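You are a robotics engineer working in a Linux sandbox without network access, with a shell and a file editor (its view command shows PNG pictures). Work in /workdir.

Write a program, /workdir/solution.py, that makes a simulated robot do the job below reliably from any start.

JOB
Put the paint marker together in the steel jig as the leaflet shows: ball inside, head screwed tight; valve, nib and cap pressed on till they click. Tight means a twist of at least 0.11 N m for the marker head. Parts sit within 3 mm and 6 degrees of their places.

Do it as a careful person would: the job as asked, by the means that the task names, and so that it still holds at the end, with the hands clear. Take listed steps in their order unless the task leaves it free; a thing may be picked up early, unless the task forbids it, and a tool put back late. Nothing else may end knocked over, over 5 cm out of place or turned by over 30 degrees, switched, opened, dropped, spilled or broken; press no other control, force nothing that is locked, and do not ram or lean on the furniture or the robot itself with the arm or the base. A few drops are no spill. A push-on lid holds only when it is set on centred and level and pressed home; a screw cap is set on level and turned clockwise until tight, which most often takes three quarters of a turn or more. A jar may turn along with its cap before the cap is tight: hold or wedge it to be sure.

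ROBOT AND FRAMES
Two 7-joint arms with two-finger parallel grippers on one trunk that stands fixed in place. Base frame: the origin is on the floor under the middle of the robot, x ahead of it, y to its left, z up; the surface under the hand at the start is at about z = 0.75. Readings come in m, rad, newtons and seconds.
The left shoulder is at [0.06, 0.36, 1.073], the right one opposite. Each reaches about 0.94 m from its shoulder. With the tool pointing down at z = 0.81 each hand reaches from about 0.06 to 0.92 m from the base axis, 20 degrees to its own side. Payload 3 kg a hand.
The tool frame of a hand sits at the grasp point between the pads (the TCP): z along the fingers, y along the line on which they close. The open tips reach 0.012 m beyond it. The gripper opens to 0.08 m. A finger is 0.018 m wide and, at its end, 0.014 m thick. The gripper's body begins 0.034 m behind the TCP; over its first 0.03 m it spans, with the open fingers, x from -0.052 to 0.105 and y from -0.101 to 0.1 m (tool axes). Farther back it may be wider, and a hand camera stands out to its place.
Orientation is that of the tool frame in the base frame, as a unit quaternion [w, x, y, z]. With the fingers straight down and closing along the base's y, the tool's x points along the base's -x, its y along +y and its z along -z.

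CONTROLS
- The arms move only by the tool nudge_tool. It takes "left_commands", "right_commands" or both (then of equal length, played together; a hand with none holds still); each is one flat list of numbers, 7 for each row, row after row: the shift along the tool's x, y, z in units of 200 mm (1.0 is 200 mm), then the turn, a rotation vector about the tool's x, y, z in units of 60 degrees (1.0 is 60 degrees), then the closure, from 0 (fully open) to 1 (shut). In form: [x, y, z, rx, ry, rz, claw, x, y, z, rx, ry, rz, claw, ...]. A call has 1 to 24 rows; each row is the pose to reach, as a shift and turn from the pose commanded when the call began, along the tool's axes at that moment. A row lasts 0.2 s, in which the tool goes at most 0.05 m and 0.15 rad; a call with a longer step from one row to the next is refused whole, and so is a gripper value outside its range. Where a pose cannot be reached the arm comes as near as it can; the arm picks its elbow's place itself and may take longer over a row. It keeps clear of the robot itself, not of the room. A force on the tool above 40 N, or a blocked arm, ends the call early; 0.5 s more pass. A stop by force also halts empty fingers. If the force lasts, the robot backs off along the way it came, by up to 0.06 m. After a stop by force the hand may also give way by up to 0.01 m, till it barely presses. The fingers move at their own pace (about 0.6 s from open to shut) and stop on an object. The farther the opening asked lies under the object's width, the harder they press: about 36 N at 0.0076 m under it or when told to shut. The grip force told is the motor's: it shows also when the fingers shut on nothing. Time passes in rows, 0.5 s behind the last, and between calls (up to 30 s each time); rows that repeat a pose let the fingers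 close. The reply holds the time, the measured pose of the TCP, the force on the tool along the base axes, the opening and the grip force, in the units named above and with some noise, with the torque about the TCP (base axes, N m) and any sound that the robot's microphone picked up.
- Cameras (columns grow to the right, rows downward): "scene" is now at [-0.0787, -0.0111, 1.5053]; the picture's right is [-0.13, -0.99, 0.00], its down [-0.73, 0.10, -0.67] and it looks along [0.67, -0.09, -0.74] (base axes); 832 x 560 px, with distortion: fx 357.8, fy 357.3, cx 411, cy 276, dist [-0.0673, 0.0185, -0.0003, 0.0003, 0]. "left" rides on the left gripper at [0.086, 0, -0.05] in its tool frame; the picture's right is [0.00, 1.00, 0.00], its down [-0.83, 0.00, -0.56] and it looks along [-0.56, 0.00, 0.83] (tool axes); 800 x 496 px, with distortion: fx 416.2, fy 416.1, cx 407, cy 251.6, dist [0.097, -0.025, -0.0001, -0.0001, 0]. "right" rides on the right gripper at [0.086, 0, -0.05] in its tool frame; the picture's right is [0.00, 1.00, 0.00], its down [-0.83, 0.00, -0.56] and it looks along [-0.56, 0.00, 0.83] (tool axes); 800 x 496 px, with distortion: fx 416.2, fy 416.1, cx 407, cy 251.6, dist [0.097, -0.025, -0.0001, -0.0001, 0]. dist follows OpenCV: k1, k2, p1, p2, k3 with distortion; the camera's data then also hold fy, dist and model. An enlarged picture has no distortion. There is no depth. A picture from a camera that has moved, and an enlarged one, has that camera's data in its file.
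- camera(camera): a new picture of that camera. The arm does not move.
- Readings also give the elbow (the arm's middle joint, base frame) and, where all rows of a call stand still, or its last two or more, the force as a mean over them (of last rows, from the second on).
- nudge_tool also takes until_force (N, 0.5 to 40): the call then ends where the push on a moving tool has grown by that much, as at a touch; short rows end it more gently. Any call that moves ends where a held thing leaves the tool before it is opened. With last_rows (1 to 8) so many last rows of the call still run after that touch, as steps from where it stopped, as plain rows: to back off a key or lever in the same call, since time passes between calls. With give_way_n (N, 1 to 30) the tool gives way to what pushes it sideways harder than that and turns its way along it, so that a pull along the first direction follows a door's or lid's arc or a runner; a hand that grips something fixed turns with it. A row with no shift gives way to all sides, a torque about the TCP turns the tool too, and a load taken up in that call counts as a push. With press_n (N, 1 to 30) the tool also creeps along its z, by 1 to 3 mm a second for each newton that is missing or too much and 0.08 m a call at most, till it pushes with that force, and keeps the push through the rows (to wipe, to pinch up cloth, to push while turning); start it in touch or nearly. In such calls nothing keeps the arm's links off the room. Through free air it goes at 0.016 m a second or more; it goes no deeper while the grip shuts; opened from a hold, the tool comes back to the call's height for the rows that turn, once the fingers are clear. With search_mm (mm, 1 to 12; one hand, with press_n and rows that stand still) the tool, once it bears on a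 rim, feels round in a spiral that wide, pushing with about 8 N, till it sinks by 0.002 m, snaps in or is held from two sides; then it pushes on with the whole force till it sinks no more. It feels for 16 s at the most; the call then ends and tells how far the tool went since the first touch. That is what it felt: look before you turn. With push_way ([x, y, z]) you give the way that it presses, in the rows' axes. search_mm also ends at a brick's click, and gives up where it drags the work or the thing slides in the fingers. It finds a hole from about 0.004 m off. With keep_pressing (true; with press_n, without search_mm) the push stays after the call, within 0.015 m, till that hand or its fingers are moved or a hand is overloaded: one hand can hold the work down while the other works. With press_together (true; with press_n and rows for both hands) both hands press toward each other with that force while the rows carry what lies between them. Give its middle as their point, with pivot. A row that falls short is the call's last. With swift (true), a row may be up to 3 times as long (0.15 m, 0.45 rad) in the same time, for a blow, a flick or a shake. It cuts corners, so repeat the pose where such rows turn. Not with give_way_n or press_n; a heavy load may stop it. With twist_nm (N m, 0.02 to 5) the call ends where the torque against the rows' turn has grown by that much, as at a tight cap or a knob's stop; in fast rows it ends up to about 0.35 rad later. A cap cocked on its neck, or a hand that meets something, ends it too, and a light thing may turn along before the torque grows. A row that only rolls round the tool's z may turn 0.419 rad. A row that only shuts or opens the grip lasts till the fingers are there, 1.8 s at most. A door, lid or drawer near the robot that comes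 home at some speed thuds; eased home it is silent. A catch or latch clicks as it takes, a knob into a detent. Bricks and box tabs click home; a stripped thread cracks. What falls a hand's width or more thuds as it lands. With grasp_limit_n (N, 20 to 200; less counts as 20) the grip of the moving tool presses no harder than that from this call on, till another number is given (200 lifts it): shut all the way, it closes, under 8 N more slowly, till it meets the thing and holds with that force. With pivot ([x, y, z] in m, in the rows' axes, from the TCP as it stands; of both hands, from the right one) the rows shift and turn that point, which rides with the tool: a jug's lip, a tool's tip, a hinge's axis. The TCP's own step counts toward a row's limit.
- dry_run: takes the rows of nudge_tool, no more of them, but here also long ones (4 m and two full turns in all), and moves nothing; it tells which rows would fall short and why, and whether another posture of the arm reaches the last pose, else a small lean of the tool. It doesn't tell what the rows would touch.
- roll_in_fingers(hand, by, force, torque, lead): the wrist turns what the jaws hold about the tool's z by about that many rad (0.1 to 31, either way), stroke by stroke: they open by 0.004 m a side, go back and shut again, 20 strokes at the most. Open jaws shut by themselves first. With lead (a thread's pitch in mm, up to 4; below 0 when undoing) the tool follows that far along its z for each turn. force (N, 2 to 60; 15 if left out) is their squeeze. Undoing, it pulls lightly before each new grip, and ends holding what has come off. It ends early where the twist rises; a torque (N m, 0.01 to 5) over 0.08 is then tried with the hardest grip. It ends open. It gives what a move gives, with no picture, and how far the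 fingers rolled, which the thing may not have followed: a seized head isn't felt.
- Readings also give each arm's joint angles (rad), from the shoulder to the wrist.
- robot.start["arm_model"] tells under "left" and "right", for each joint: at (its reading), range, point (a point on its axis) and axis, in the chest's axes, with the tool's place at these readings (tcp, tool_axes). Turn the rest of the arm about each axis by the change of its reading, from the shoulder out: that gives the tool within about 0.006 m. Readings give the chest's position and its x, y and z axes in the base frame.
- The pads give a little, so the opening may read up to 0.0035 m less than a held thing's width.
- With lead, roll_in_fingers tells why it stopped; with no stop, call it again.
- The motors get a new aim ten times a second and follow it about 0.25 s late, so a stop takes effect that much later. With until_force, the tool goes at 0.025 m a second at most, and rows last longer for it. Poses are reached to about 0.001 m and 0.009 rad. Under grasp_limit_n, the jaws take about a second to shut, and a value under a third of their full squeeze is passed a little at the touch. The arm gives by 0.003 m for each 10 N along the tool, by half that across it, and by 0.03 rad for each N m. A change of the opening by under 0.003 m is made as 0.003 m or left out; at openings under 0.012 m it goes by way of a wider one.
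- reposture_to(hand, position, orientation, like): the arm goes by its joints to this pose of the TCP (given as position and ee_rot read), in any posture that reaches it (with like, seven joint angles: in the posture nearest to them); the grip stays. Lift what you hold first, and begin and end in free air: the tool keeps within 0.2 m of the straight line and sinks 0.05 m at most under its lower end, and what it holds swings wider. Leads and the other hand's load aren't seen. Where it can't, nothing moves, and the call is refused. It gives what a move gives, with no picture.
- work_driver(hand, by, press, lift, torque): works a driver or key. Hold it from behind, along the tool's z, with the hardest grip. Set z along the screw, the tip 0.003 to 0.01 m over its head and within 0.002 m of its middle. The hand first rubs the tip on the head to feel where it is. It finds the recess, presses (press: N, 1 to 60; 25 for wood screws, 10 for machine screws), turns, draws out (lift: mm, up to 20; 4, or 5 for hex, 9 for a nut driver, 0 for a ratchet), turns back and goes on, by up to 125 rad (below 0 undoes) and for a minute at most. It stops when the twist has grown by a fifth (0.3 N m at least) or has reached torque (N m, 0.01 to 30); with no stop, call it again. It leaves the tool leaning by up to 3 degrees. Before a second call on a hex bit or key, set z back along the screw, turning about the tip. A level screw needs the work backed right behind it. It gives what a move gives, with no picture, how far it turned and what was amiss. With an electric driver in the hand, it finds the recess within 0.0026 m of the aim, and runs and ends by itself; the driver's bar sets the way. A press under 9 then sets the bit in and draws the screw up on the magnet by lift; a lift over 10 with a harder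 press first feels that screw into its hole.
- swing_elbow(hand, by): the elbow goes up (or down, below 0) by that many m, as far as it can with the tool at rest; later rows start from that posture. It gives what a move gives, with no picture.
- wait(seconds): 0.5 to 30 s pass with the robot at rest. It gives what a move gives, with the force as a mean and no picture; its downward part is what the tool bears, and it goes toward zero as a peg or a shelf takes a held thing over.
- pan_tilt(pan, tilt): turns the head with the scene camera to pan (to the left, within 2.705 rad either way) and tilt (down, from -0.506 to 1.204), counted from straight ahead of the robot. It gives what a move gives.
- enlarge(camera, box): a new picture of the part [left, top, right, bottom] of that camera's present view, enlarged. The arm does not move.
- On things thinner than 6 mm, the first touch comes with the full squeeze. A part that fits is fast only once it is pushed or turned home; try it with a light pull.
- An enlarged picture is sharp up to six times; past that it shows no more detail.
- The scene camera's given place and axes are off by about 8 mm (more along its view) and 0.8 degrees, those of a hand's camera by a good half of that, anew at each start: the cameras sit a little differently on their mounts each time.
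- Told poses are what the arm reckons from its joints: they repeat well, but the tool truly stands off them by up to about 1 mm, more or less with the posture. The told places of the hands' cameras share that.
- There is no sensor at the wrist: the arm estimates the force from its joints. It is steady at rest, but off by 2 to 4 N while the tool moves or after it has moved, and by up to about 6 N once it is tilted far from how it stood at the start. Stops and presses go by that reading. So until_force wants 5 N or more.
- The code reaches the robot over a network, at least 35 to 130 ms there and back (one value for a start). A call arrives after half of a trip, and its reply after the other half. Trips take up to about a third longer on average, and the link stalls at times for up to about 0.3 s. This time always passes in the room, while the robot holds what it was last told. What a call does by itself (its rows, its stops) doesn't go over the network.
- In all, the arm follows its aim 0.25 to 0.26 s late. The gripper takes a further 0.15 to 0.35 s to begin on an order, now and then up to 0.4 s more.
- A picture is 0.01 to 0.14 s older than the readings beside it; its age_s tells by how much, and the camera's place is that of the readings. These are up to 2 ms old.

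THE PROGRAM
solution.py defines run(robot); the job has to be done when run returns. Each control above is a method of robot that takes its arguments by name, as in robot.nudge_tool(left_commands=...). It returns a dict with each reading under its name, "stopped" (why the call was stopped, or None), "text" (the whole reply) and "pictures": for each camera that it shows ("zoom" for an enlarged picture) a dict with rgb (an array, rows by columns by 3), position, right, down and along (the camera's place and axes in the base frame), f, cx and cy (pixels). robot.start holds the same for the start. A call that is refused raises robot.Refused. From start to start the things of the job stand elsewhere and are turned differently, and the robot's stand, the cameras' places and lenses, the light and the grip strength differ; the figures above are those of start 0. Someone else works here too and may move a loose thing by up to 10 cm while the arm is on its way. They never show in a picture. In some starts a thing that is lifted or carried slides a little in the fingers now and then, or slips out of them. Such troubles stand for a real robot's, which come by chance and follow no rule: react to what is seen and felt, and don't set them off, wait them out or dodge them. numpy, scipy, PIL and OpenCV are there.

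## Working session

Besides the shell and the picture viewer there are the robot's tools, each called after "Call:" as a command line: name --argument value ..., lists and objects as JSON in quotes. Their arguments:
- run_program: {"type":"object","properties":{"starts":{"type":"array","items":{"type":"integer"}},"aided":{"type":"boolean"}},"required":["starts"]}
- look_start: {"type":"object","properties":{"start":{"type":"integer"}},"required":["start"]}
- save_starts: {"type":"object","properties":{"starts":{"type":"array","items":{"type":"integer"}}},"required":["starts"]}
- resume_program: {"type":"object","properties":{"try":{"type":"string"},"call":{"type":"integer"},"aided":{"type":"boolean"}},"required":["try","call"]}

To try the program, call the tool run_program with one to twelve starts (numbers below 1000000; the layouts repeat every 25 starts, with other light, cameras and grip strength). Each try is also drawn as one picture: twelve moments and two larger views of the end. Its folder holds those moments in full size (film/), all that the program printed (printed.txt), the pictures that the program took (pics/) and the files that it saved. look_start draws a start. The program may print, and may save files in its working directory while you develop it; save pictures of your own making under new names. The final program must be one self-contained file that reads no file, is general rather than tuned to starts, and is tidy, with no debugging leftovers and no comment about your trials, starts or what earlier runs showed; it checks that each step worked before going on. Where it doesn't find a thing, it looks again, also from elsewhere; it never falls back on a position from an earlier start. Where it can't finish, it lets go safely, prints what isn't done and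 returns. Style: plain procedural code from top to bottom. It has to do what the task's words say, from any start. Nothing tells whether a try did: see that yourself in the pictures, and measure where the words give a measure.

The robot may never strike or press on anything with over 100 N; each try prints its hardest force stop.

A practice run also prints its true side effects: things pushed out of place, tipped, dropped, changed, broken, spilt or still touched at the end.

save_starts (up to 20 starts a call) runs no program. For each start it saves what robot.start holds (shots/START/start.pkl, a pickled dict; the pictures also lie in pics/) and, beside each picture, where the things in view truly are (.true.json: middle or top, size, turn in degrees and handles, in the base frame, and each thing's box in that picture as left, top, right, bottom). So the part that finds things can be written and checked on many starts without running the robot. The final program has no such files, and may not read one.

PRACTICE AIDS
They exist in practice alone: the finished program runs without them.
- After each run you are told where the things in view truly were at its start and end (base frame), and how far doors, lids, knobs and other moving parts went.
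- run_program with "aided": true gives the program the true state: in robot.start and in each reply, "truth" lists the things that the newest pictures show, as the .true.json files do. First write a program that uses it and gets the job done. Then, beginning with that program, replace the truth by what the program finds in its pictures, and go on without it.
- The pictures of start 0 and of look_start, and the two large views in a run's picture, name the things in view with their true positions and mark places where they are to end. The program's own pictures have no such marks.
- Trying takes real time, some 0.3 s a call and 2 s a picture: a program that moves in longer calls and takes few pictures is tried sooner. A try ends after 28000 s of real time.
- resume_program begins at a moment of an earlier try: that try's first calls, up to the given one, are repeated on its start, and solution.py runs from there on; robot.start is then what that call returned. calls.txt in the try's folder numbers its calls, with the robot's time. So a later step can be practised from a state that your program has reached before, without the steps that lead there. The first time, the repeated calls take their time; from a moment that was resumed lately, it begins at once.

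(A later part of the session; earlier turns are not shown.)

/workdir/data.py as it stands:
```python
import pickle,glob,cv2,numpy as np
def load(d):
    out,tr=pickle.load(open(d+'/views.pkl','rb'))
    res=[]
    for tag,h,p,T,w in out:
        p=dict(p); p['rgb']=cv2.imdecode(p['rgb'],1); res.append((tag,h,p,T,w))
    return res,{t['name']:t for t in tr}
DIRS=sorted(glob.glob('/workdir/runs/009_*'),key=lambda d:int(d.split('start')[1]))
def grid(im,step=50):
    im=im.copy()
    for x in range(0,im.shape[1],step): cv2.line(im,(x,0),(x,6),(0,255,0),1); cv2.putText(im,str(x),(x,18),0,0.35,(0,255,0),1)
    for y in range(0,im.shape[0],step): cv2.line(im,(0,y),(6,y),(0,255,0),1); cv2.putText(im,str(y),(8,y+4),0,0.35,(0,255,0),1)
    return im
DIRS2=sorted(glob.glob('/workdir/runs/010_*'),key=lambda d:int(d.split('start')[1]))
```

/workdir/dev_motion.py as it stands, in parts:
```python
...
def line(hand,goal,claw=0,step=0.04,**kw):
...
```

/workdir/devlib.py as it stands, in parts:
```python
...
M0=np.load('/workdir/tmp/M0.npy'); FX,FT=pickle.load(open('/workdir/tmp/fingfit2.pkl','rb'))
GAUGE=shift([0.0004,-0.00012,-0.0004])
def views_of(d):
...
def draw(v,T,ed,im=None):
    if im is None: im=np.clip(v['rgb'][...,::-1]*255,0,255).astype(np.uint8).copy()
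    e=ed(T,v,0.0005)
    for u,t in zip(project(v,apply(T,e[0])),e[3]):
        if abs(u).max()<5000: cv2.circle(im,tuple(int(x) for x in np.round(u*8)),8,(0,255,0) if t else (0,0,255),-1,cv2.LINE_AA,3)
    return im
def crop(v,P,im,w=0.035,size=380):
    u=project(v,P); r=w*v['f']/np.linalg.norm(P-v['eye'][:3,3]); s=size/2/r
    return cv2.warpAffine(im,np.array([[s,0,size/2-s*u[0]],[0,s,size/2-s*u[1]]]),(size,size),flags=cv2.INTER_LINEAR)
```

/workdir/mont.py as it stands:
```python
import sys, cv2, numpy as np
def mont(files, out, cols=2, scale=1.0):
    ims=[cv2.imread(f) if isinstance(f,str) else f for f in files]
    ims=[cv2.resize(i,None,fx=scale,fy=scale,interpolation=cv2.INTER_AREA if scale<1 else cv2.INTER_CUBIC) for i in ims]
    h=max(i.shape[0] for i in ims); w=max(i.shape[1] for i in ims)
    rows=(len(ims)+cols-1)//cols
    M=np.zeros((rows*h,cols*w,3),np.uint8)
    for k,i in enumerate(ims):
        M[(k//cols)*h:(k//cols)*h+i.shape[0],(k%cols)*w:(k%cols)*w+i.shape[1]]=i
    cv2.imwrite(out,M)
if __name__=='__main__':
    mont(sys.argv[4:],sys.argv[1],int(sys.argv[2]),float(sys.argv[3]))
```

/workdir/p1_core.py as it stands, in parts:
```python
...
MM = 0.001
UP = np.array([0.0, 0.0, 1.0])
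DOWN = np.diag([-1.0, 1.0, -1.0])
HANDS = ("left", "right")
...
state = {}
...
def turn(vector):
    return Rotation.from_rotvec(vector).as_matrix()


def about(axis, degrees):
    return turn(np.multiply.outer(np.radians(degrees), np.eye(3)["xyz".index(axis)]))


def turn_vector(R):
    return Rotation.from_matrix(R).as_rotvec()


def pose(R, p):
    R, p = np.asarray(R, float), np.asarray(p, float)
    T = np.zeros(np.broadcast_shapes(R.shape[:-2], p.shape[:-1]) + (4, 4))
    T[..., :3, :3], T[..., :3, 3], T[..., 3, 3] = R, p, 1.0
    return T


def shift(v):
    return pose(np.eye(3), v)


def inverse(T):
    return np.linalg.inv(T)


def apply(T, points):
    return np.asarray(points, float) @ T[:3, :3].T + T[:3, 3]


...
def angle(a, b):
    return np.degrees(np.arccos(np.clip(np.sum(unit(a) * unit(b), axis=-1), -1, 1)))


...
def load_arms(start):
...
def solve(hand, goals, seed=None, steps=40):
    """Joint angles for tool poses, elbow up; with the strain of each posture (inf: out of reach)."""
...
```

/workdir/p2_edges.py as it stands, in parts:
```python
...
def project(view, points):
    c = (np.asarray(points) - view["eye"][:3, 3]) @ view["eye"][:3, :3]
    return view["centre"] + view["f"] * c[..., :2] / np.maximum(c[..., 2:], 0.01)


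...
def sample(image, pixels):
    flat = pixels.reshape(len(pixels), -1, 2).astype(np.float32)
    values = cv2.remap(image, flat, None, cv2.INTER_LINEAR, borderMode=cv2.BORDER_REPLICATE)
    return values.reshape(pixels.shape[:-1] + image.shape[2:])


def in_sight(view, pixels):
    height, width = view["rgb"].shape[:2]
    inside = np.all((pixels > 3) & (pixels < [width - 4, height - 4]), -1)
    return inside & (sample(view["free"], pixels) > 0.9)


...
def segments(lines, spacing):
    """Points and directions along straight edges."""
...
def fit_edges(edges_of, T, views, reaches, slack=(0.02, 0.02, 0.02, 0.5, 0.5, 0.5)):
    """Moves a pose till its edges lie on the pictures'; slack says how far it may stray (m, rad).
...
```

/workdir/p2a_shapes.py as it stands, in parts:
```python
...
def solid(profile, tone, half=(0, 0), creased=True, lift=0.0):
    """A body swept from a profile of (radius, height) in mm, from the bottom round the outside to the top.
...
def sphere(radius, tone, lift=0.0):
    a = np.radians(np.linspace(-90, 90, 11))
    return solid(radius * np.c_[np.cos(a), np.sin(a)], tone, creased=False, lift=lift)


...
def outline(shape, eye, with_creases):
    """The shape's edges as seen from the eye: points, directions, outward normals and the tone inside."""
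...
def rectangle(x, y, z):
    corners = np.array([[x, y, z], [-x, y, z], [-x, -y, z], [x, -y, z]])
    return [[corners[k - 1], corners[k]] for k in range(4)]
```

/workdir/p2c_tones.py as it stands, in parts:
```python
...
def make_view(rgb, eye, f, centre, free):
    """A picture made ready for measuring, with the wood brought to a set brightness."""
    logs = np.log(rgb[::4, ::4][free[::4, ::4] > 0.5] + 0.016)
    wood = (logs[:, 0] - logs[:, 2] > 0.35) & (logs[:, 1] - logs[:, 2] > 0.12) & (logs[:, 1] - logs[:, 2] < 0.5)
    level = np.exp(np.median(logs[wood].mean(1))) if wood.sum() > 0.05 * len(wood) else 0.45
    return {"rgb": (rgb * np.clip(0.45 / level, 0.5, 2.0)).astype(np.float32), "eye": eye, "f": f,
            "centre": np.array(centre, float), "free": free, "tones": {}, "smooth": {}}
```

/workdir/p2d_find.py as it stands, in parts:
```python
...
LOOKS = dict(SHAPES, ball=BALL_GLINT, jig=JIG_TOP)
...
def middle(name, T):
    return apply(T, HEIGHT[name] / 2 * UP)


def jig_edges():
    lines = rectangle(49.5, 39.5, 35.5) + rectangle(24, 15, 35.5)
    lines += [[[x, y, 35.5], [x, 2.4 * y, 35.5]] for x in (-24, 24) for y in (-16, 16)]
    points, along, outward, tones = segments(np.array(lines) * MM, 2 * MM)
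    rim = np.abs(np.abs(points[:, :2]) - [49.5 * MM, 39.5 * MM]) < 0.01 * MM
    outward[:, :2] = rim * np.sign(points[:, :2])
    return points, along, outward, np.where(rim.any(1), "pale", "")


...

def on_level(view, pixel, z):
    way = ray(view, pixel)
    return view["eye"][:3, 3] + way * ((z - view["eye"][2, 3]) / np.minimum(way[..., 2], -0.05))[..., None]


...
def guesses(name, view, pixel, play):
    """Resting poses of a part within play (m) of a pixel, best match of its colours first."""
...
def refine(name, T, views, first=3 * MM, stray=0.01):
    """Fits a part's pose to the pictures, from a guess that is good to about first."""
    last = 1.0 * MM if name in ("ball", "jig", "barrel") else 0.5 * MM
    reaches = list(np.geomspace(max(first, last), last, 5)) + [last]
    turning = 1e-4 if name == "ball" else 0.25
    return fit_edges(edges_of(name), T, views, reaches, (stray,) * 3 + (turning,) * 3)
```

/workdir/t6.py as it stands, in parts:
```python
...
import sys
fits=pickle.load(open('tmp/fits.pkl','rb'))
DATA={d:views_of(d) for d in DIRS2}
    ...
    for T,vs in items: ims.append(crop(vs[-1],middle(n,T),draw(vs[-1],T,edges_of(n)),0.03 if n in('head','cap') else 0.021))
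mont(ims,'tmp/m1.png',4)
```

```bash
cd /workdir; cat > p2b_models.py <<'EOF'


# Each part has its origin in the middle of its underside and z up, as it stands in the finished marker.
SHAPES = {
    "jig": [solid([(0, 0), (0.01, 0), (0.01, 36), (0, 36)], "pale", half=(50, 40))],
    "barrel": [solid([(0, 0), (2, 0), (3.4, 0.6), (4, 2), (4, 82), (3.1, 84.1), (1, 85), (0, 85)], "print",
                     half=(19, 10), creased=False),
               solid([(11, 85), (11, 98.5), (10.5, 99), (8.8, 99)], "pale")],
    "ball": [sphere(6.35, "", lift=6.35)],
    "valve": [solid([(0, 0), (7, 0), (8.5, 1.5), (8.5, 12), (11.25, 12), (11.25, 14), (6, 14)], "blue"),
              solid([(6, 14), (6, 25), (5, 26), (0, 26)], "pale")],
    "ring": [solid([(6.5, 0), (10.5, 0), (10.5, 8.5), (6.5, 8.1)], "yellow")],
    "head": [solid([(13.3, 0), (15.7, 0), (15.7, 30), (11.4, 30), (11.4, 44.9), (7.8, 45)], "dark")],
    "nib": [solid([(0, 0), (6.4, 0), (7.5, 1), (7.5, 32), (4.5, 35), (0, 35)], "pale")],
    "cap": [solid([(11.8, 0), (14.35, 0), (14.35, 41.4), (12.9, 42.9), (0, 42.9)], "pink")],
}
EOF
cat > p3_robot.py <<'EOF'


# ------------------------------------------------------------ robot orders

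def order(name, **arguments):
    reply = getattr(state["robot"], name)(**arguments)
    if "left_position" in reply:
        state["reply"] = reply
    return reply


def tool(hand):
    w, x, y, z = state["reply"][hand + "_ee_rot"]
    return pose(Rotation.from_quat([x, y, z, w]).as_matrix(), state["reply"][hand + "_position"])


def joints(hand):
    return np.array(state["reply"][hand + "_joint angles"])


def width(hand):
    return state["reply"][hand + "_grip_width"]


def between(a, b, step):
    """Poses on the straight way from a to b, b included, no more than step (m) and a row's turn apart."""
    way, swivel = b[:3, 3] - a[:3, 3], turn_vector(b[:3, :3] @ a[:3, :3].T)
    n = int(max(np.linalg.norm(way) / step, np.linalg.norm(swivel) / 0.13)) + 1
    share = np.arange(1, n + 1)[:, None] / n
    return pose(turn(share * swivel) @ a[:3, :3], a[:3, 3] + share * way)


def nudge(hand, poses, **options):
    steps = inverse(tool(hand)) @ np.array(poses)
    rows = np.c_[steps[:, :3, 3] / 0.2, turn_vector(steps[:, :3, :3]) / np.radians(60),
                 np.full(len(steps), state["closure"][hand])]
    return order("nudge_tool", **{hand + "_commands": rows.ravel().tolist()}, **options)


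def follow(hand, path, step=0.04, **options):
    """Takes the tool through the poses of a path; True unless something stopped it."""
    path = list(path)
    while path:
        rows, last = [], tool(hand)
        while path and len(rows) < 20:
            rows.append(between(last, path[0], step)[0])
            last = rows[-1]
            if np.allclose(last, path[0], atol=1e-6):
                path.pop(0)
        if nudge(hand, rows + rows[-1:], **options)["stopped"]:
            return False
        if np.linalg.norm(tool(hand)[:3, 3] - last[:3, 3]) > 0.01 or gap_angle(tool(hand), last) > 4:
            return False
    return True


def gap_angle(a, b):
    return np.degrees(np.linalg.norm(turn_vector(a[:3, :3] @ b[:3, :3].T)))


def set_fingers(hand, opening):
    state["closure"][hand] = float(np.clip(1 - opening / 0.08, 0, 1))
    for _ in range(3):
        before = width(hand)
        nudge(hand, [tool(hand)])
        if abs(width(hand) - opening) < 1.5 * MM or abs(width(hand) - before) < 0.5 * MM:
            return


# ----------------------------------------------------------------- cameras

# Corners of a finger (mm; y from the face of its pad), and the stretches of edge between them.
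FINGER = {"T": (6.35, 4.2, 12.25), "A": (8.1, 14.43, 11.43), "B": (8.3, 9.47, 10.82), "C": (8.45, 9.4, -4.72),
          "D": (8.3, 14.4, -4.67), "E": (8.67, 8.03, -4.9), "F": (-3.65, 8.0, -4.94), "G": (8.48, 15.6, -4.83),
          "H": (9.15, 19.56, -11.76)}
FINGER_EDGES = [("TB", 0, 0.9), ("BC", 0.12, 0.95), ("AD", 0.15, 0.95), ("EF", 0.1, 0.95), ("GH", 0.1, 0.95),
                ("CE", 0.25, 0.8), ("DG", 0.25, 0.8)]
FINGER_BLOCKS = [[(x, y, z) for x in (-9, 9) for y in (-0.5, 15) for z in (-5, 12.5)],
                 [(x, y, z) for x in (-10.5, 10.5) for y, z in ((7, -5), (16, -5), (5, -34), (28, -34), (22, -14))]]
FRAME = np.array([800, 496])


def on_finger(points, side, opening):
    return (np.array(points, float) * MM + [0, opening / 2, 0]) * [1, side, 1]


def on_edge(pair, share):
    return (1 - share) * np.array(FINGER[pair[0]]) + share * np.array(FINGER[pair[1]])


def told_eye(picture):
    axes = np.array([picture["right"], picture["down"], picture["along"]]).T
    return pose(turn(turn_vector(axes)), picture["position"])


def eye_of(hand):
    return tool(hand) @ state["camera"][hand]["mount"]


def enlarge(hand, box):
    """A view of a box of a hand camera's picture, with the fingers masked."""
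    camera = state["camera"][hand]
    picture = order("enlarge", camera=hand, box=[int(round(edge)) for edge in box])["pictures"]["zoom"]
    lens = {"eye": camera["mount"], "f": picture["f"], "centre": np.array([picture["cx"], picture["cy"]])}
    free = np.ones(picture["rgb"].shape[:2], np.float32)
    for side in (-1, 1):
        for block in FINGER_BLOCKS:
            corners = project(lens, on_finger(block, side, width(hand)))
            cv2.fillConvexPoly(free, cv2.convexHull(np.round(corners).astype(np.int32)), 0)
    eye = told_eye(picture) @ inverse(camera["told"]) @ camera["mount"]
    return make_view(picture["rgb"] * camera["gain"], eye, lens["f"], lens["centre"], free)


def look_at(hand, points, border=8 * MM):
    """The closest view of these points from where the hand is; None if their middle is out of sight."""
    camera = state["camera"][hand]
    seen = apply(inverse(eye_of(hand)), points)
    xy = seen[:, :2] / np.maximum(seen[:, 2:], 0.02)
    pixels = camera["centre"] + camera["f"] * xy * (1 + camera["bend"] * np.minimum((xy ** 2).sum(1, keepdims=True), 1))
    centre = (pixels.min(0) + pixels.max(0)) / 2
    if np.any(centre < 0) or np.any(centre > FRAME):
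        return None
    size = np.ptp(pixels, axis=0) + 2 * border * camera["f"] / seen[:, 2].mean()
    size = FRAME * np.clip((size / FRAME).max(), 1 / 6, 1)
    corner = np.clip(centre - size / 2, 0, FRAME - size)
    return enlarge(hand, np.r_[corner, corner + size])


def finger_edges(T, view, reach):
    return segments([on_finger([on_edge(pair, a), on_edge(pair, b)], side, view["opening"])
                     for side in (-1, 1) for pair, a, b in FINGER_EDGES], 0.5 * MM)


def calibrate(hand, picture, start_tool):
    """Finds how the camera truly sits on the hand, and its colour cast, from the fingers in its picture."""
    told = inverse(start_tool) @ told_eye(picture)
    camera = {"told": told, "mount": told, "gain": np.float32(1 / 255), "f": picture["f"],
              "centre": np.array([picture["cx"], picture["cy"]]), "bend": picture.get("dist", [0])[0]}
    state["camera"][hand] = camera
    views = []
    for opening, sides in ((0.08, [-1]), (0.08, [1]), (0.012, [-1, 1])):
        set_fingers(hand, opening)
        corners = np.vstack([on_finger(list(FINGER.values()), side, width(hand)) for side in sides])
        view = look_at(hand, apply(tool(hand), corners), 9 * MM)
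        views.append(dict(view, eye=told, opening=width(hand), free=np.ones_like(view["free"]), sides=sides))
    set_fingers(hand, 0.08)
    borders = [(on_edge("BC", share), (0, 0.9, 0)) for share in np.linspace(0.06, 0.94, 5)]
    borders += [(on_edge("EF", share), (0, 0.7, 0)) for share in (0.12, 0.3)] + [((8.3, 6.5, 10.9), (0, 0, 1.1))]
    places, lighter = np.array(borders).transpose(1, 0, 2)
    shifts = np.stack(np.meshgrid(*[np.arange(-14, 14.1, 0.7) * MM] * 3), -1).reshape(-1, 1, 3)
    score = -20 * (shifts ** 2).sum((1, 2))
    for view in views:
        grey = cv2.GaussianBlur(view["rgb"].mean(2), (0, 0), view["f"] / 260)
        for side, sign in [(side, sign) for side in view["sides"] for sign in (-1, 1)]:
            pixels = project(view, shifts + on_finger(places + sign * lighter, side, view["opening"]))
            score += sign * np.concatenate([sample(grey, some).mean(1) for some in np.array_split(pixels, 4)])
    T, support = fit_edges(finger_edges, shift(shifts[score.argmax(), 0]), views,
                           np.array([1.0, 0.8, 0.5, 0.4, 0.3, 0.3]) * MM, (0.003,) * 3 + (0.006,) * 3)
    camera["mount"] = inverse(T) @ told
    flank = np.linspace(on_edge("BC", 0.2), on_edge("BC", 0.8), 20) + [0, 2.5, 0]
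    white = np.mean([np.median(sample(view["rgb"], project(view, apply(T, on_finger(flank, side, view["opening"])))), 0)
                     for view in views for side in view["sides"]], 0)
    camera["gain"] = (white.mean() / white / 255).astype(np.float32)
    return support
EOF
cat > dev_common.py <<'EOF'


import pickle, json, time
np.set_printoptions(precision=2, suppress=True, linewidth=200)
FULL={'jig':'steel jig','barrel':'marker barrel','ball':'mixing ball','valve':'marker valve','ring':'yellow flow ring','head':'marker head','nib':'marker nib','cap':'marker cap','board':'paint marker board'}
def dshow(v,items,tag):
    im=np.clip(v['rgb'][...,::-1]*255,0,255).astype(np.uint8).copy()
    im[v['free']<0.5]//=2
    for T,ed in items:
        e=ed(T,v,0.0005)
        for u,t in zip(project(v,apply(T,e[0])),e[3]):
            if abs(u).max()<5000: cv2.circle(im,tuple(int(x) for x in np.round(u*8)),8,(0,255,0) if t else (0,0,255),-1,cv2.LINE_AA,3)
    state['nshow']=state.get('nshow',0)+1
    cv2.putText(im,'%d %s'%(state['nshow'],tag),(5,20),0,0.7,(255,255,0),2)
    cv2.imwrite('d%03d_%s.jpg'%(state['nshow'],tag),im)
def dsay(tag,h):
    r=state['reply']; print('  ',tag,h[0],np.array(r[h+'_position'])*1000,'F',np.array(r[h+'_contact_force']),'w %.1f'%(1000*width(h)),r['stopped'],[l for l in r['text'].split('\n') if not l.startswith(('left_','right_','time','chest','head pan'))])
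EOF
cat > ex2.py <<'EOF'
def run(robot):
    state.update(robot=robot,reply=robot.start,closure={h:0.0 for h in HANDS},camera={}); load_arms(robot.start)
    T0={h:tool(h) for h in HANDS}
    for h in HANDS:
        t=time.time(); s=calibrate(h,robot.start['pictures'][h],T0[h]); c=state['camera'][h]
        D=inverse(c['told'])@c['mount']
        print(h,round(s,2),(c['mount'][:3,3]-c['told'][:3,3])*1000,np.degrees(turn_vector(D[:3,:3])),c['gain']*255,round(time.time()-t,1),np.round(c['told'][:3,3]*1000,1))
    h='left'
    for G in [pose(about('z',120.)@about('y',30.)@DOWN,[0.6,0.1,1.05]),pose(about('z',-120.)@about('y',-30.)@DOWN,[0.6,0.1,1.05]),pose(DOWN,[0.33,0.38,1.15])]:
        q,st=solve(h,G[None]); x,y,z,w=Rotation.from_matrix(G[:3,:3]).as_quat(); t0=state['reply']['time']
        try:
            r=order('reposture_to',hand=h,position=G[:3,3].tolist(),orientation=[w,x,y,z],like=q[0].tolist())
            dsay('rep',h); print(q[0],st,joints(h),r['time']-t0,gap_angle(G,tool(h)))
        except robot.Refused as e: print('refused',e,q,st)
EOF
cat > mk.sh <<'EOF'
#!/bin/bash
cd /workdir
cat p1_core.py p2a_shapes.py p2b_models.py p2c_tones.py p2_edges.py p2d_find.py p3_robot.py $(ls p4*.py p5*.py 2>/dev/null) "$@" > solution.py
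python3 -m py_compile solution.py
EOF
chmod +x mk.sh; ./mk.sh dev_common.py ex2.py
python3 - <<'EOF'
from devlib import *
for j,d in enumerate(DIRS2):
    for k in (0,1):
        M=GAUGE@inverse(FT[2*j+k])@M0; print(d[-2:],(M[:3,3]-M0[:3,3])*1000,np.degrees(turn_vector(M0[:3,:3].T@M[:3,:3])))
EOF
```

```text
28 [ 1.66 -3.26 -0.87] [ 0.18  0.15 -0.06]
28 [ 7.75  0.57 -0.99] [ 0.22  0.09 -0.41]
32 [ 1.79 -3.53 -0.81] [-0.33 -0.2  -0.21]
32 [ 0.99 -1.41 -3.35] [-0.32 -0.54  0.15]
34 [ 1.1  -0.68  6.57] [-0.25  0.2   0.01]
34 [ 1.17  1.18 -4.68] [-0.35  0.23 -0.11]
43 [ 5.59 -2.57 -5.17] [-0.   -0.52  0.39]
43 [ 1.71  0.17 -0.86] [0.05 0.52 0.11]
```

Call:
run_program --starts '[28,43]'

```text
start 28: the program ran to its end; ended at 25 s after 17 calls; force stops 0; side effects: none; picture: runs/011_start28/film.png
truly, at the start (base frame, m): steel jig middle [0.693, 0.03, 0.776], turned 10.0 degrees; marker barrel middle [0.773, -0.055, 0.764], turned -9.0 degrees; mixing ball middle [0.727, 0.1, 0.764], turned 95.0 degrees; yellow flow ring middle [0.683, 0.104, 0.762], turned 155.0 degrees; marker valve middle [0.763, 0.172, 0.771], turned -8.0 degrees; marker head middle [0.588, 0.058, 0.774], turned 61.0 degrees; marker nib middle [0.628, 0.186, 0.765], turned 58.0 degrees; marker cap middle [0.807, 0.091, 0.772], turned 95.0 degrees; purple tape roll middle [0.518, -0.161, 0.772], turned 0.0 degrees; paint marker leaflet middle [0.7, -0.298, 0.883], turned -180.0 degrees; paint marker board middle [0.68, 0.1, 0.761], turned -180.0 degrees
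truly, at the end (base frame, m): steel jig middle [0.693, 0.03, 0.776], turned 10.0 degrees; marker barrel middle [0.773, -0.055, 0.764], turned -9.0 degrees; mixing ball middle [0.727, 0.1, 0.764], turned 95.0 degrees; yellow flow ring middle [0.683, 0.104, 0.762], turned 155.0 degrees; marker valve middle [0.763, 0.172, 0.771], turned -8.0 degrees; marker head middle [0.588, 0.058, 0.774], turned 61.0 degrees; marker nib middle [0.628, 0.186, 0.765], turned 58.0 degrees; marker cap middle [0.807, 0.091, 0.772], turned 95.0 degrees; purple tape roll middle [0.518, -0.161, 0.772], turned 0.0 degrees; paint marker leaflet middle [0.7, -0.298, 0.883], turned -180.0 degrees; paint marker board middle [0.68, 0.1, 0.761], turned -180.0 degrees
left 0.9 [ 1.84 -2.73 -0.63] [0.02 0.13 0.04] [0.97 1.   1.03] 4.3 [ 86.1  -0.4 -50.8]
right 0.85 [ 7.82  0.56 -0.83] [ 0.02  0.01 -0.33] [0.95 1.   1.05] 4.1 [ 86.3   0.1 -50.6]
   rep l [ 599.6   99.5 1050.2] F [ 0.9 -1.6 -0.8] w 80.0 None []
[ 0.24  0.03  0.19  2.22  0.59  0.53 -3.53] [inf] [-1.09  0.45  1.53  2.25 -0.28  0.47 -3.62] 6.399999999999999 0.23515893598460447
   rep l [ 600.5   99.6 1050.4] F [ 0.9  0.4 -2.9] w 80.0 None []
[ 0.26  0.24  0.04  1.84  0.53  1.24 -2.01] [0.04] [ 0.24  0.24  0.07  1.83  0.53  1.24 -2.  ] 3.5 0.1741045161066927
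   rep l [ 330.2  380.5 1150.1] F [-0.9 -0.6  1.6] w 80.0 None []
[-0.07 -0.95  0.    2.65 -0.    1.44 -0.07] [0.16] [-0.07 -0.95 -0.    2.65 -0.    1.44 -0.07] 3.400000000000002 0.25623408857393887

start 43: the program ran to its end; ended at 24 s after 17 calls; force stops 0; side effects: none; picture: runs/011_start43/film.png
truly, at the start (base frame, m): steel jig middle [0.761, -0.035, 0.776], turned 97.0 degrees; marker barrel middle [0.485, -0.031, 0.807], turned -32.0 degrees; mixing ball middle [0.479, 0.07, 0.765], turned -55.0 degrees; yellow flow ring middle [0.663, 0.146, 0.759], turned 20.0 degrees; marker valve middle [0.816, 0.077, 0.761], turned -30.0 degrees; marker head middle [0.614, 0.099, 0.774], turned 162.0 degrees; marker nib middle [0.734, 0.047, 0.765], turned 49.0 degrees; marker cap middle [0.532, 0.104, 0.773], turned 4.0 degrees; paint marker leaflet middle [0.65, -0.348, 0.883], turned -180.0 degrees; purple tape roll middle [0.468, -0.211, 0.772], turned 0.0 degrees; paint marker board middle [0.63, 0.05, 0.761], turned 180.0 degrees
truly, at the end (base frame, m): steel jig middle [0.761, -0.035, 0.776], turned 97.0 degrees; marker barrel middle [0.485, -0.031, 0.807], turned -32.0 degrees; mixing ball middle [0.479, 0.07, 0.765], turned -55.0 degrees; yellow flow ring middle [0.663, 0.146, 0.759], turned 20.0 degrees; marker valve middle [0.816, 0.077, 0.761], turned -30.0 degrees; marker head middle [0.614, 0.099, 0.774], turned 162.0 degrees; marker nib middle [0.734, 0.047, 0.765], turned 49.0 degrees; marker cap middle [0.532, 0.104, 0.773], turned 4.0 degrees; paint marker leaflet middle [0.65, -0.348, 0.883], turned -180.0 degrees; purple tape roll middle [0.468, -0.211, 0.772], turned 0.0 degrees; paint marker board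 middle [0.63, 0.05, 0.761], turned 180.0 degrees
left 0.91 [ 5.21 -3.16 -4.93] [ 0.06 -0.37  0.31] [0.99 0.99 1.01] 4.3 [ 86.6   0.4 -50.9]
right 0.87 [ 2.04  0.31 -1.07] [0.03 0.41 0.15] [0.96 1.   1.04] 4.0 [ 86.    0.1 -50.4]
   rep l [ 600.3  100.5 1049.9] F [-0.2  0.3 -1.4] w 80.1 None []
[ 0.24  0.03  0.19  2.22  0.59  0.53 -3.53] [inf] [-1.09  0.46  1.53  2.25 -0.29  0.46 -3.62] 6.199999999999999 0.05217753667744125
   rep l [ 600.    99.5 1049.9] F [ 1.5 -1.  -1.1] w 80.1 None []
[ 0.26  0.24  0.04  1.84  0.53  1.24 -2.01] [0.04] [ 0.23  0.24  0.08  1.84  0.53  1.23 -2.  ] 3.5 0.22612009801751237
   rep l [ 329.8  380.5 1150.2] F [ 0.3 -0.6 -1.1] w 80.1 None []
[-0.07 -0.95 -0.    2.65  0.    1.44 -0.07] [0.16] [-0.07 -0.95 -0.    2.65  0.    1.44 -0.07] 3.400000000000002 0.4131639514332787
```

```bash
cd /workdir; cat > t7.py <<'EOF'
from devlib import *
acc=[]
res=0.25*MM
for d in DIRS:
    V,t=views_of(d); B=np.array(t['paint marker board']['centre'])
    X,Y=np.meshgrid(np.arange(-0.17,0.17,res),np.arange(0.1,-0.1,-res))
    P=np.stack([X+B[0],Y+B[1],np.full_like(X,0.772)],-1)
    for h in HANDS:
        im=np.full(X.shape+(3,),np.nan,np.float32)
        for v in V[('tile',h)]:
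            u=project(v,P); ok=in_sight(v,u); im[ok]=sample(v['rgb'],u)[ok]
        acc.append(im)
m=np.nanmedian(acc,0); im=np.clip(np.nan_to_num(m)[...,::-1]*330,0,255).astype(np.uint8).copy()
for x in range(-160,170,20): cv2.line(im,((x+170)*4,0),((x+170)*4,10),(0,255,0)); cv2.putText(im,str(x),((x+170)*4,24),0,0.4,(0,255,0))
for y in range(-80,100,20): cv2.line(im,(0,(100-y)*4),(10,(100-y)*4),(0,255,0)); cv2.putText(im,str(y),(12,(100-y)*4),0,0.4,(0,255,0))
cv2.imwrite('tmp/m1.png',im)
ims=[]
for d in DIRS2:
    V,t=views_of(d); J=t['steel jig']; T=pose(about('z',J['yaw']),J['centre'])
    vs=[v for h in HANDS for v in V.get(('steel jig',h),[])]
    for v in vs[:1]+vs[-1:]:
        X,Y=np.meshgrid(np.arange(-0.06,0.06,0.00025),np.arange(0.05,-0.05,-0.00025))
        P=apply(T,np.stack([X,Y,np.full_like(X,0.018)],-1))
        im=np.clip(sample(v['rgb'],project(v,P))[...,::-1]*300,0,255).astype(np.uint8).copy()
        e=apply(inverse(T),v['eye'][:3,3]); cv2.putText(im,str(np.round(e*1000))+' tilt %d'%J['tilt'],(5,15),0,0.5,(0,255,0))
        ims.append(im)
mont(ims,'tmp/m2.png',4)
EOF
python3 t7.py 2>&1 | grep -v Warn
```

```text
(no output)
```

View /workdir/tmp/m1.png

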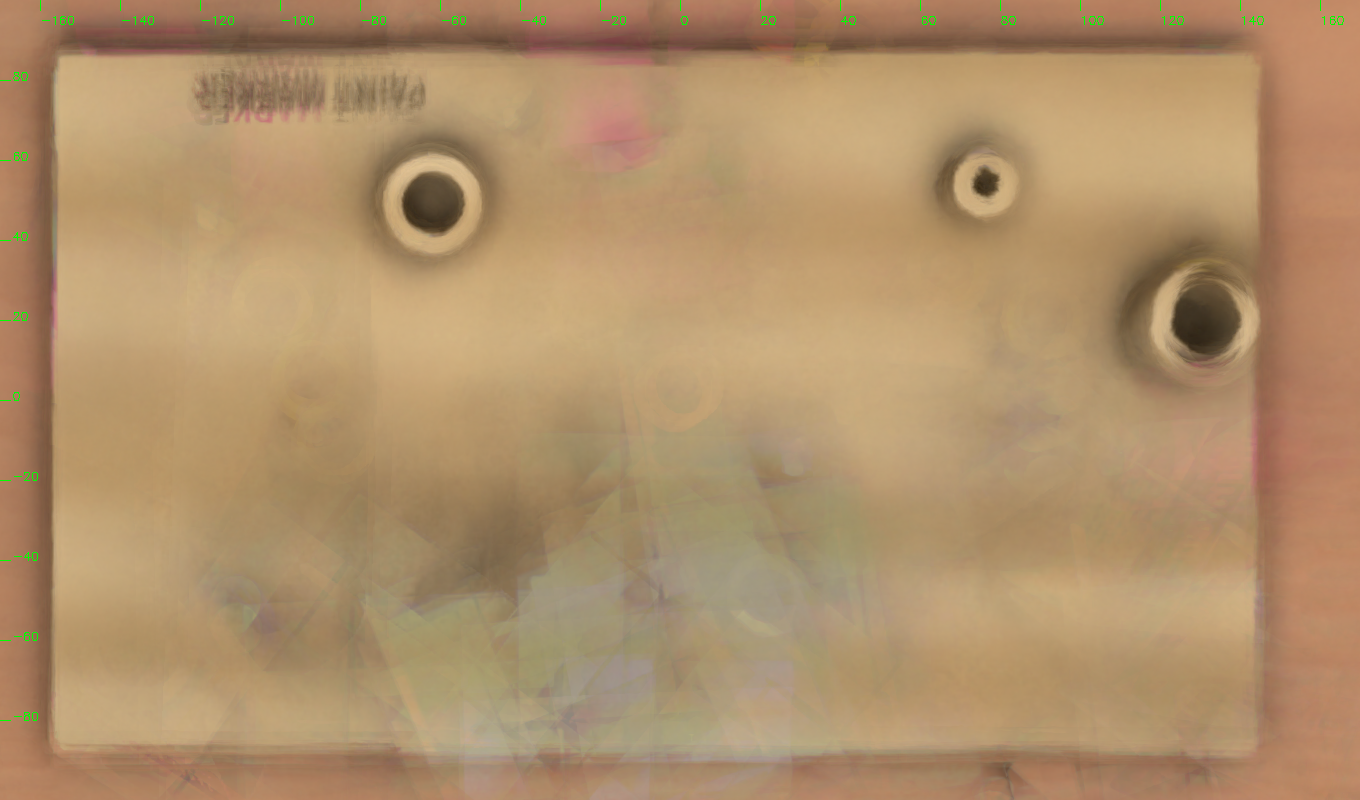

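View /workdir/tmp/m2.png

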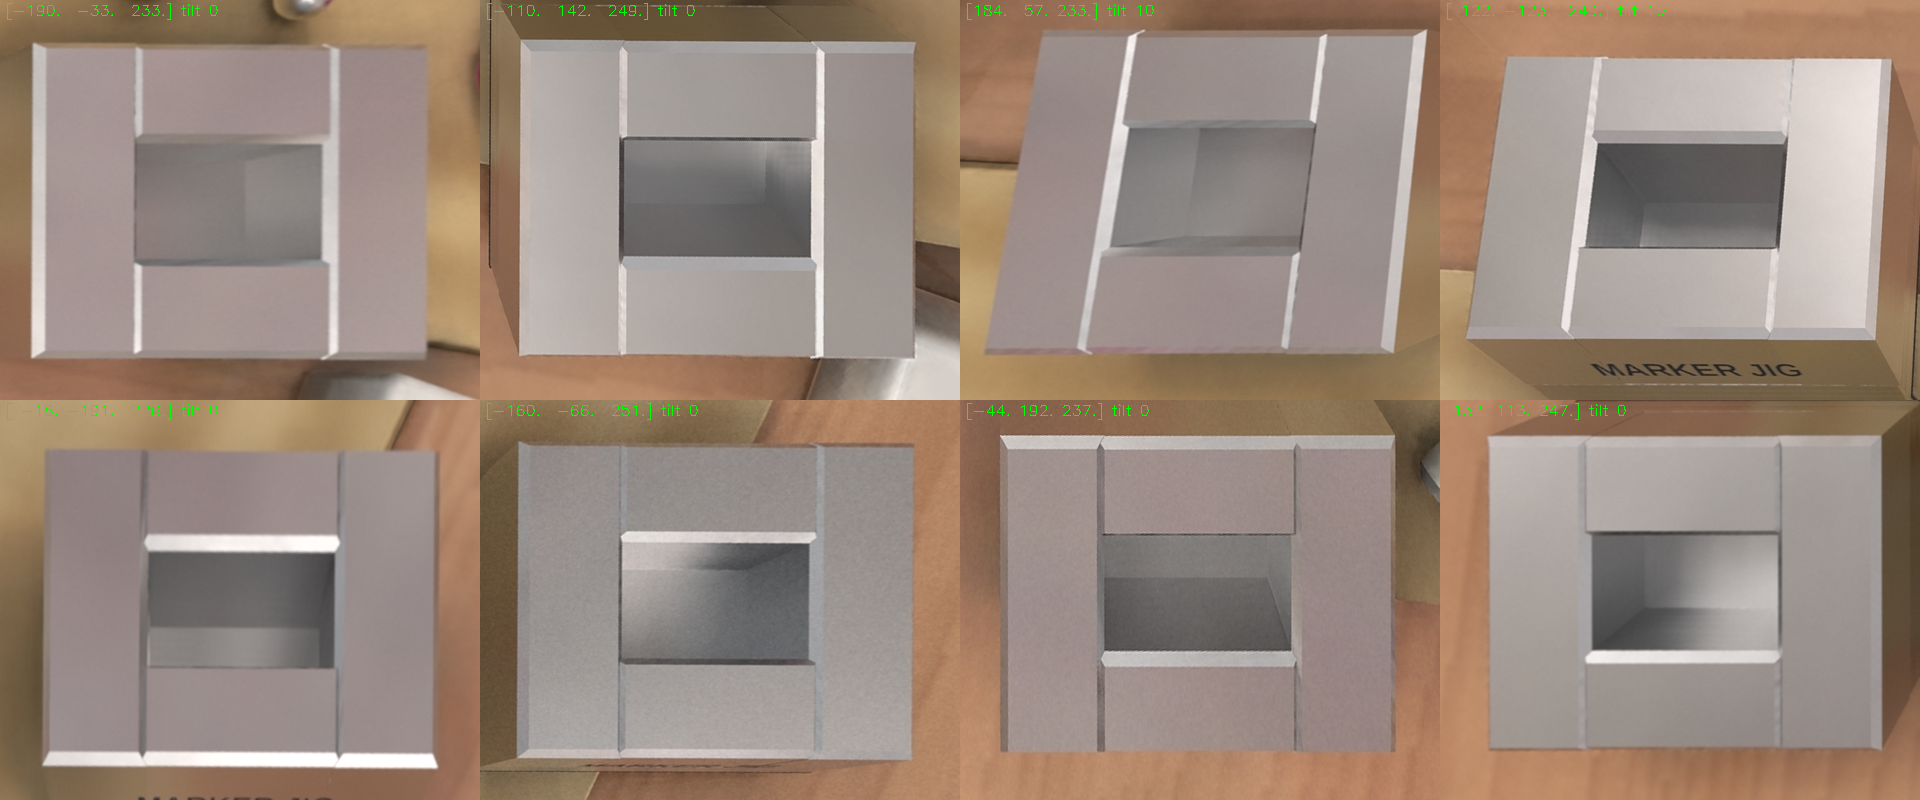

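```bash
cd /workdir; python3 - <<'EOF'
s=open('p2d_find.py').read()
a=s.index('def jig_edges'); b=s.index('def on_level')
s=s[:a]+'''def jig_edges(T, view, reach):
    """The jig's top has 2 mm chamfers: two lines each in a close fit, their middle in a rough one."""
    lines = []
    for inset in (0, 2) if reach < 1.2 * MM else (1,):
        x, y, z = 23.5 + inset, 14.5 + inset, 34 + inset
        lines += rectangle(50 - inset, 40 - inset, z) + rectangle(x, y, z)
        lines += [[[a * x, b * 17, z], [a * x, b * 37, z]] for a in (-1, 1) for b in (-1, 1) if inset]
    points, along, outward, tones = segments(np.array(lines) * MM, 2 * MM)
    rim = (np.abs(points[:, :2]) > [48.9 * MM, 38.9 * MM]) & (np.abs(along[:, :2]) < 0.5)
    outward[:, :2] = rim * np.sign(points[:, :2])
    return points, along, outward, np.where(rim.any(1), "pale", "")


def edges_of(name):
    if name == "jig":
        return jig_edges
    return lambda T, view, reach: outline(LOOKS[name], apply(inverse(T), view["eye"][:3, 3]), reach < 0.65 * MM)


'''+s[b:]
s=s.replace('last = 1.0 * MM if name in ("ball", "jig", "barrel") else 0.5 * MM','last = {"ball": 1.0, "barrel": 1.0, "jig": 0.7}.get(name, 0.5) * MM')
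open('p2d_find.py','w').write(s)
EOF
cat > t8.py <<'EOF'
from devlib import *
fits=pickle.load(open('tmp/fits.pkl','rb'));ims=[]
for d in DIRS2:
    V,t=views_of(d)
    for n in ('jig','barrel'):
        vs=[v for h in HANDS for v in V.get((FULL[n],h),[])]; P=np.array(t[FULL[n]]['centre'])
        g=guesses(n,vs[0],project(vs[0],P+[0.003,-0.002,0]),0.012)
        T,s=refine(n,g[0][1],vs,4*MM); print(d[-2:],n,'all %.2f'%s,(middle(n,T)-P)*1000,'%.1f'%angle(T[:3,2],UP),t[FULL[n]]['tilt'])
        for v in vs:
            T1,s=refine(n,T,[v],2*MM); print('      %.2f'%s,(middle(n,T1)-P)*1000,'%.1f'%angle(T1[:3,2],UP))
        ims.append(crop(v,P,draw(v,T1,edges_of(n)),0.065,480))
mont(ims,'tmp/m1.png',4)
# nests
from scipy.optimize import minimize
N=[(-62,50,12.5,7.8,22),(80,55,8.3,3.6,16),(135,22,13.5,9,18)]
D=[views_of(d) for d in DIRS]
for x,y,r,b,h in N:
    out=[]
    for V,t in D:
        B=np.array(t['paint marker board']['centre']); vs=V[('tile','left')]+V[('tile','right')]
        a=np.radians(np.arange(0,360,10)); c=np.c_[np.cos(a),np.sin(a),0*a]
        ed=lambda T,v,reach:(np.vstack([c*r*MM,c*b*MM]),np.vstack([np.cross(UP,c)]*2),np.zeros((72,3)),np.full(72,'','U8'))
        best=max((fit_edges(ed,shift([B[0]+x*MM,B[1]+y*MM,0.75+(h+dz)*MM]),vs,[0.003,0.002,0.0015,0.001,0.001],(0.01,)*3+(1e-4,)*3) for dz in(-4,0,4)),key=lambda r:r[1])
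        out.append(np.r_[(best[0][:3,3]-[B[0],B[1],0.75])*1000,best[1]])
    print(np.median(out,0),np.std(out,0))
EOF
python3 t8.py
```

```text
28 jig all 0.34 [-0.24 -0.64 -0.77] 0.9 0
      0.62 [-0.09  0.2  -1.11] 0.1
      0.59 [-0.36  0.18 -0.99] 0.1
      0.67 [-0.   -1.04 -1.75] 0.3
      0.63 [ 1.22 -1.44 -1.24] 0.6
28 barrel all 0.38 [-0.32 -0.19 -0.42] 89.0 90
      0.56 [ 0.42  0.04 -1.78] 90.1
      0.49 [-0.29 -0.59 -1.67] 88.4
      0.55 [ 0.76 -1.53 -1.58] 88.7
      0.65 [ 0.79 -1.57 -2.07] 88.8
32 jig all 0.51 [-0.49 -0.12 -0.81] 10.1 10
      0.66 [ 0.01  0.29 -1.37] 10.2
      0.61 [-0.37 -0.14 -1.32] 10.2
      0.67 [-0.35 -0.03 -0.55] 10.3
      0.76 [ 0.27 -0.03 -0.29] 10.2
32 barrel all 0.46 [-0.05  0.27 -1.53] 88.7 90
      0.60 [ 0.8   0.35 -2.79] 89.5
      0.53 [ 0.26  0.5  -1.61] 87.5
      0.60 [ 1.06 -0.25 -2.  ] 90.0
      0.68 [ 0.66 -0.4  -2.2 ] 89.0
34 jig all 0.40 [ 0.49 -0.1  -1.05] 0.8 0
      0.62 [ 0.17 -0.41 -0.36] 0.2
      0.62 [-0.46 -0.19 -0.99] 0.4
      0.66 [ 0.5   0.07 -0.79] 0.5
      0.64 [ 0.9  -0.11 -0.56] 0.2
34 barrel all 0.45 [0.23 0.14 0.12] 0.9 0
      0.53 [ 3.06  0.57 -2.27] 0.2
      0.61 [ 0.25 -0.3  -1.18] 1.0
      0.57 [ 1.75 -0.95 -0.68] 0.8
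      0.60 [ 2.99  0.4  -1.46] 0.6
43 jig all 0.40 [-0.54 -0.02 -0.16] 0.8 0
      0.74 [ 0.65 -0.05 -0.73] 0.1
      0.65 [ 0.94 -0.34 -0.91] 0.4
      0.55 [-0.18 -0.68 -1.84] 0.3
      0.58 [-0.01 -1.   -1.6 ] 0.2
43 barrel all 0.55 [-0.08 -0.09 -0.24] 0.1 0
      0.71 [ 0.98 -0.07 -0.65] 0.9
      0.63 [ 0.16 -0.75 -0.79] 0.6
      0.58 [-0.79 -0.21  0.37] 1.6
      0.73 [ 0.36 -0.29 -1.75] 0.4
[-62.58  49.18  24.71   0.76] [1.2  1.13 4.   0.13]
[77.98 54.1  18.45  0.62] [1.71 1.67 4.88 0.15]
[131.03  21.72  24.38   0.47] [1.85 0.81 2.81 0.14]
```

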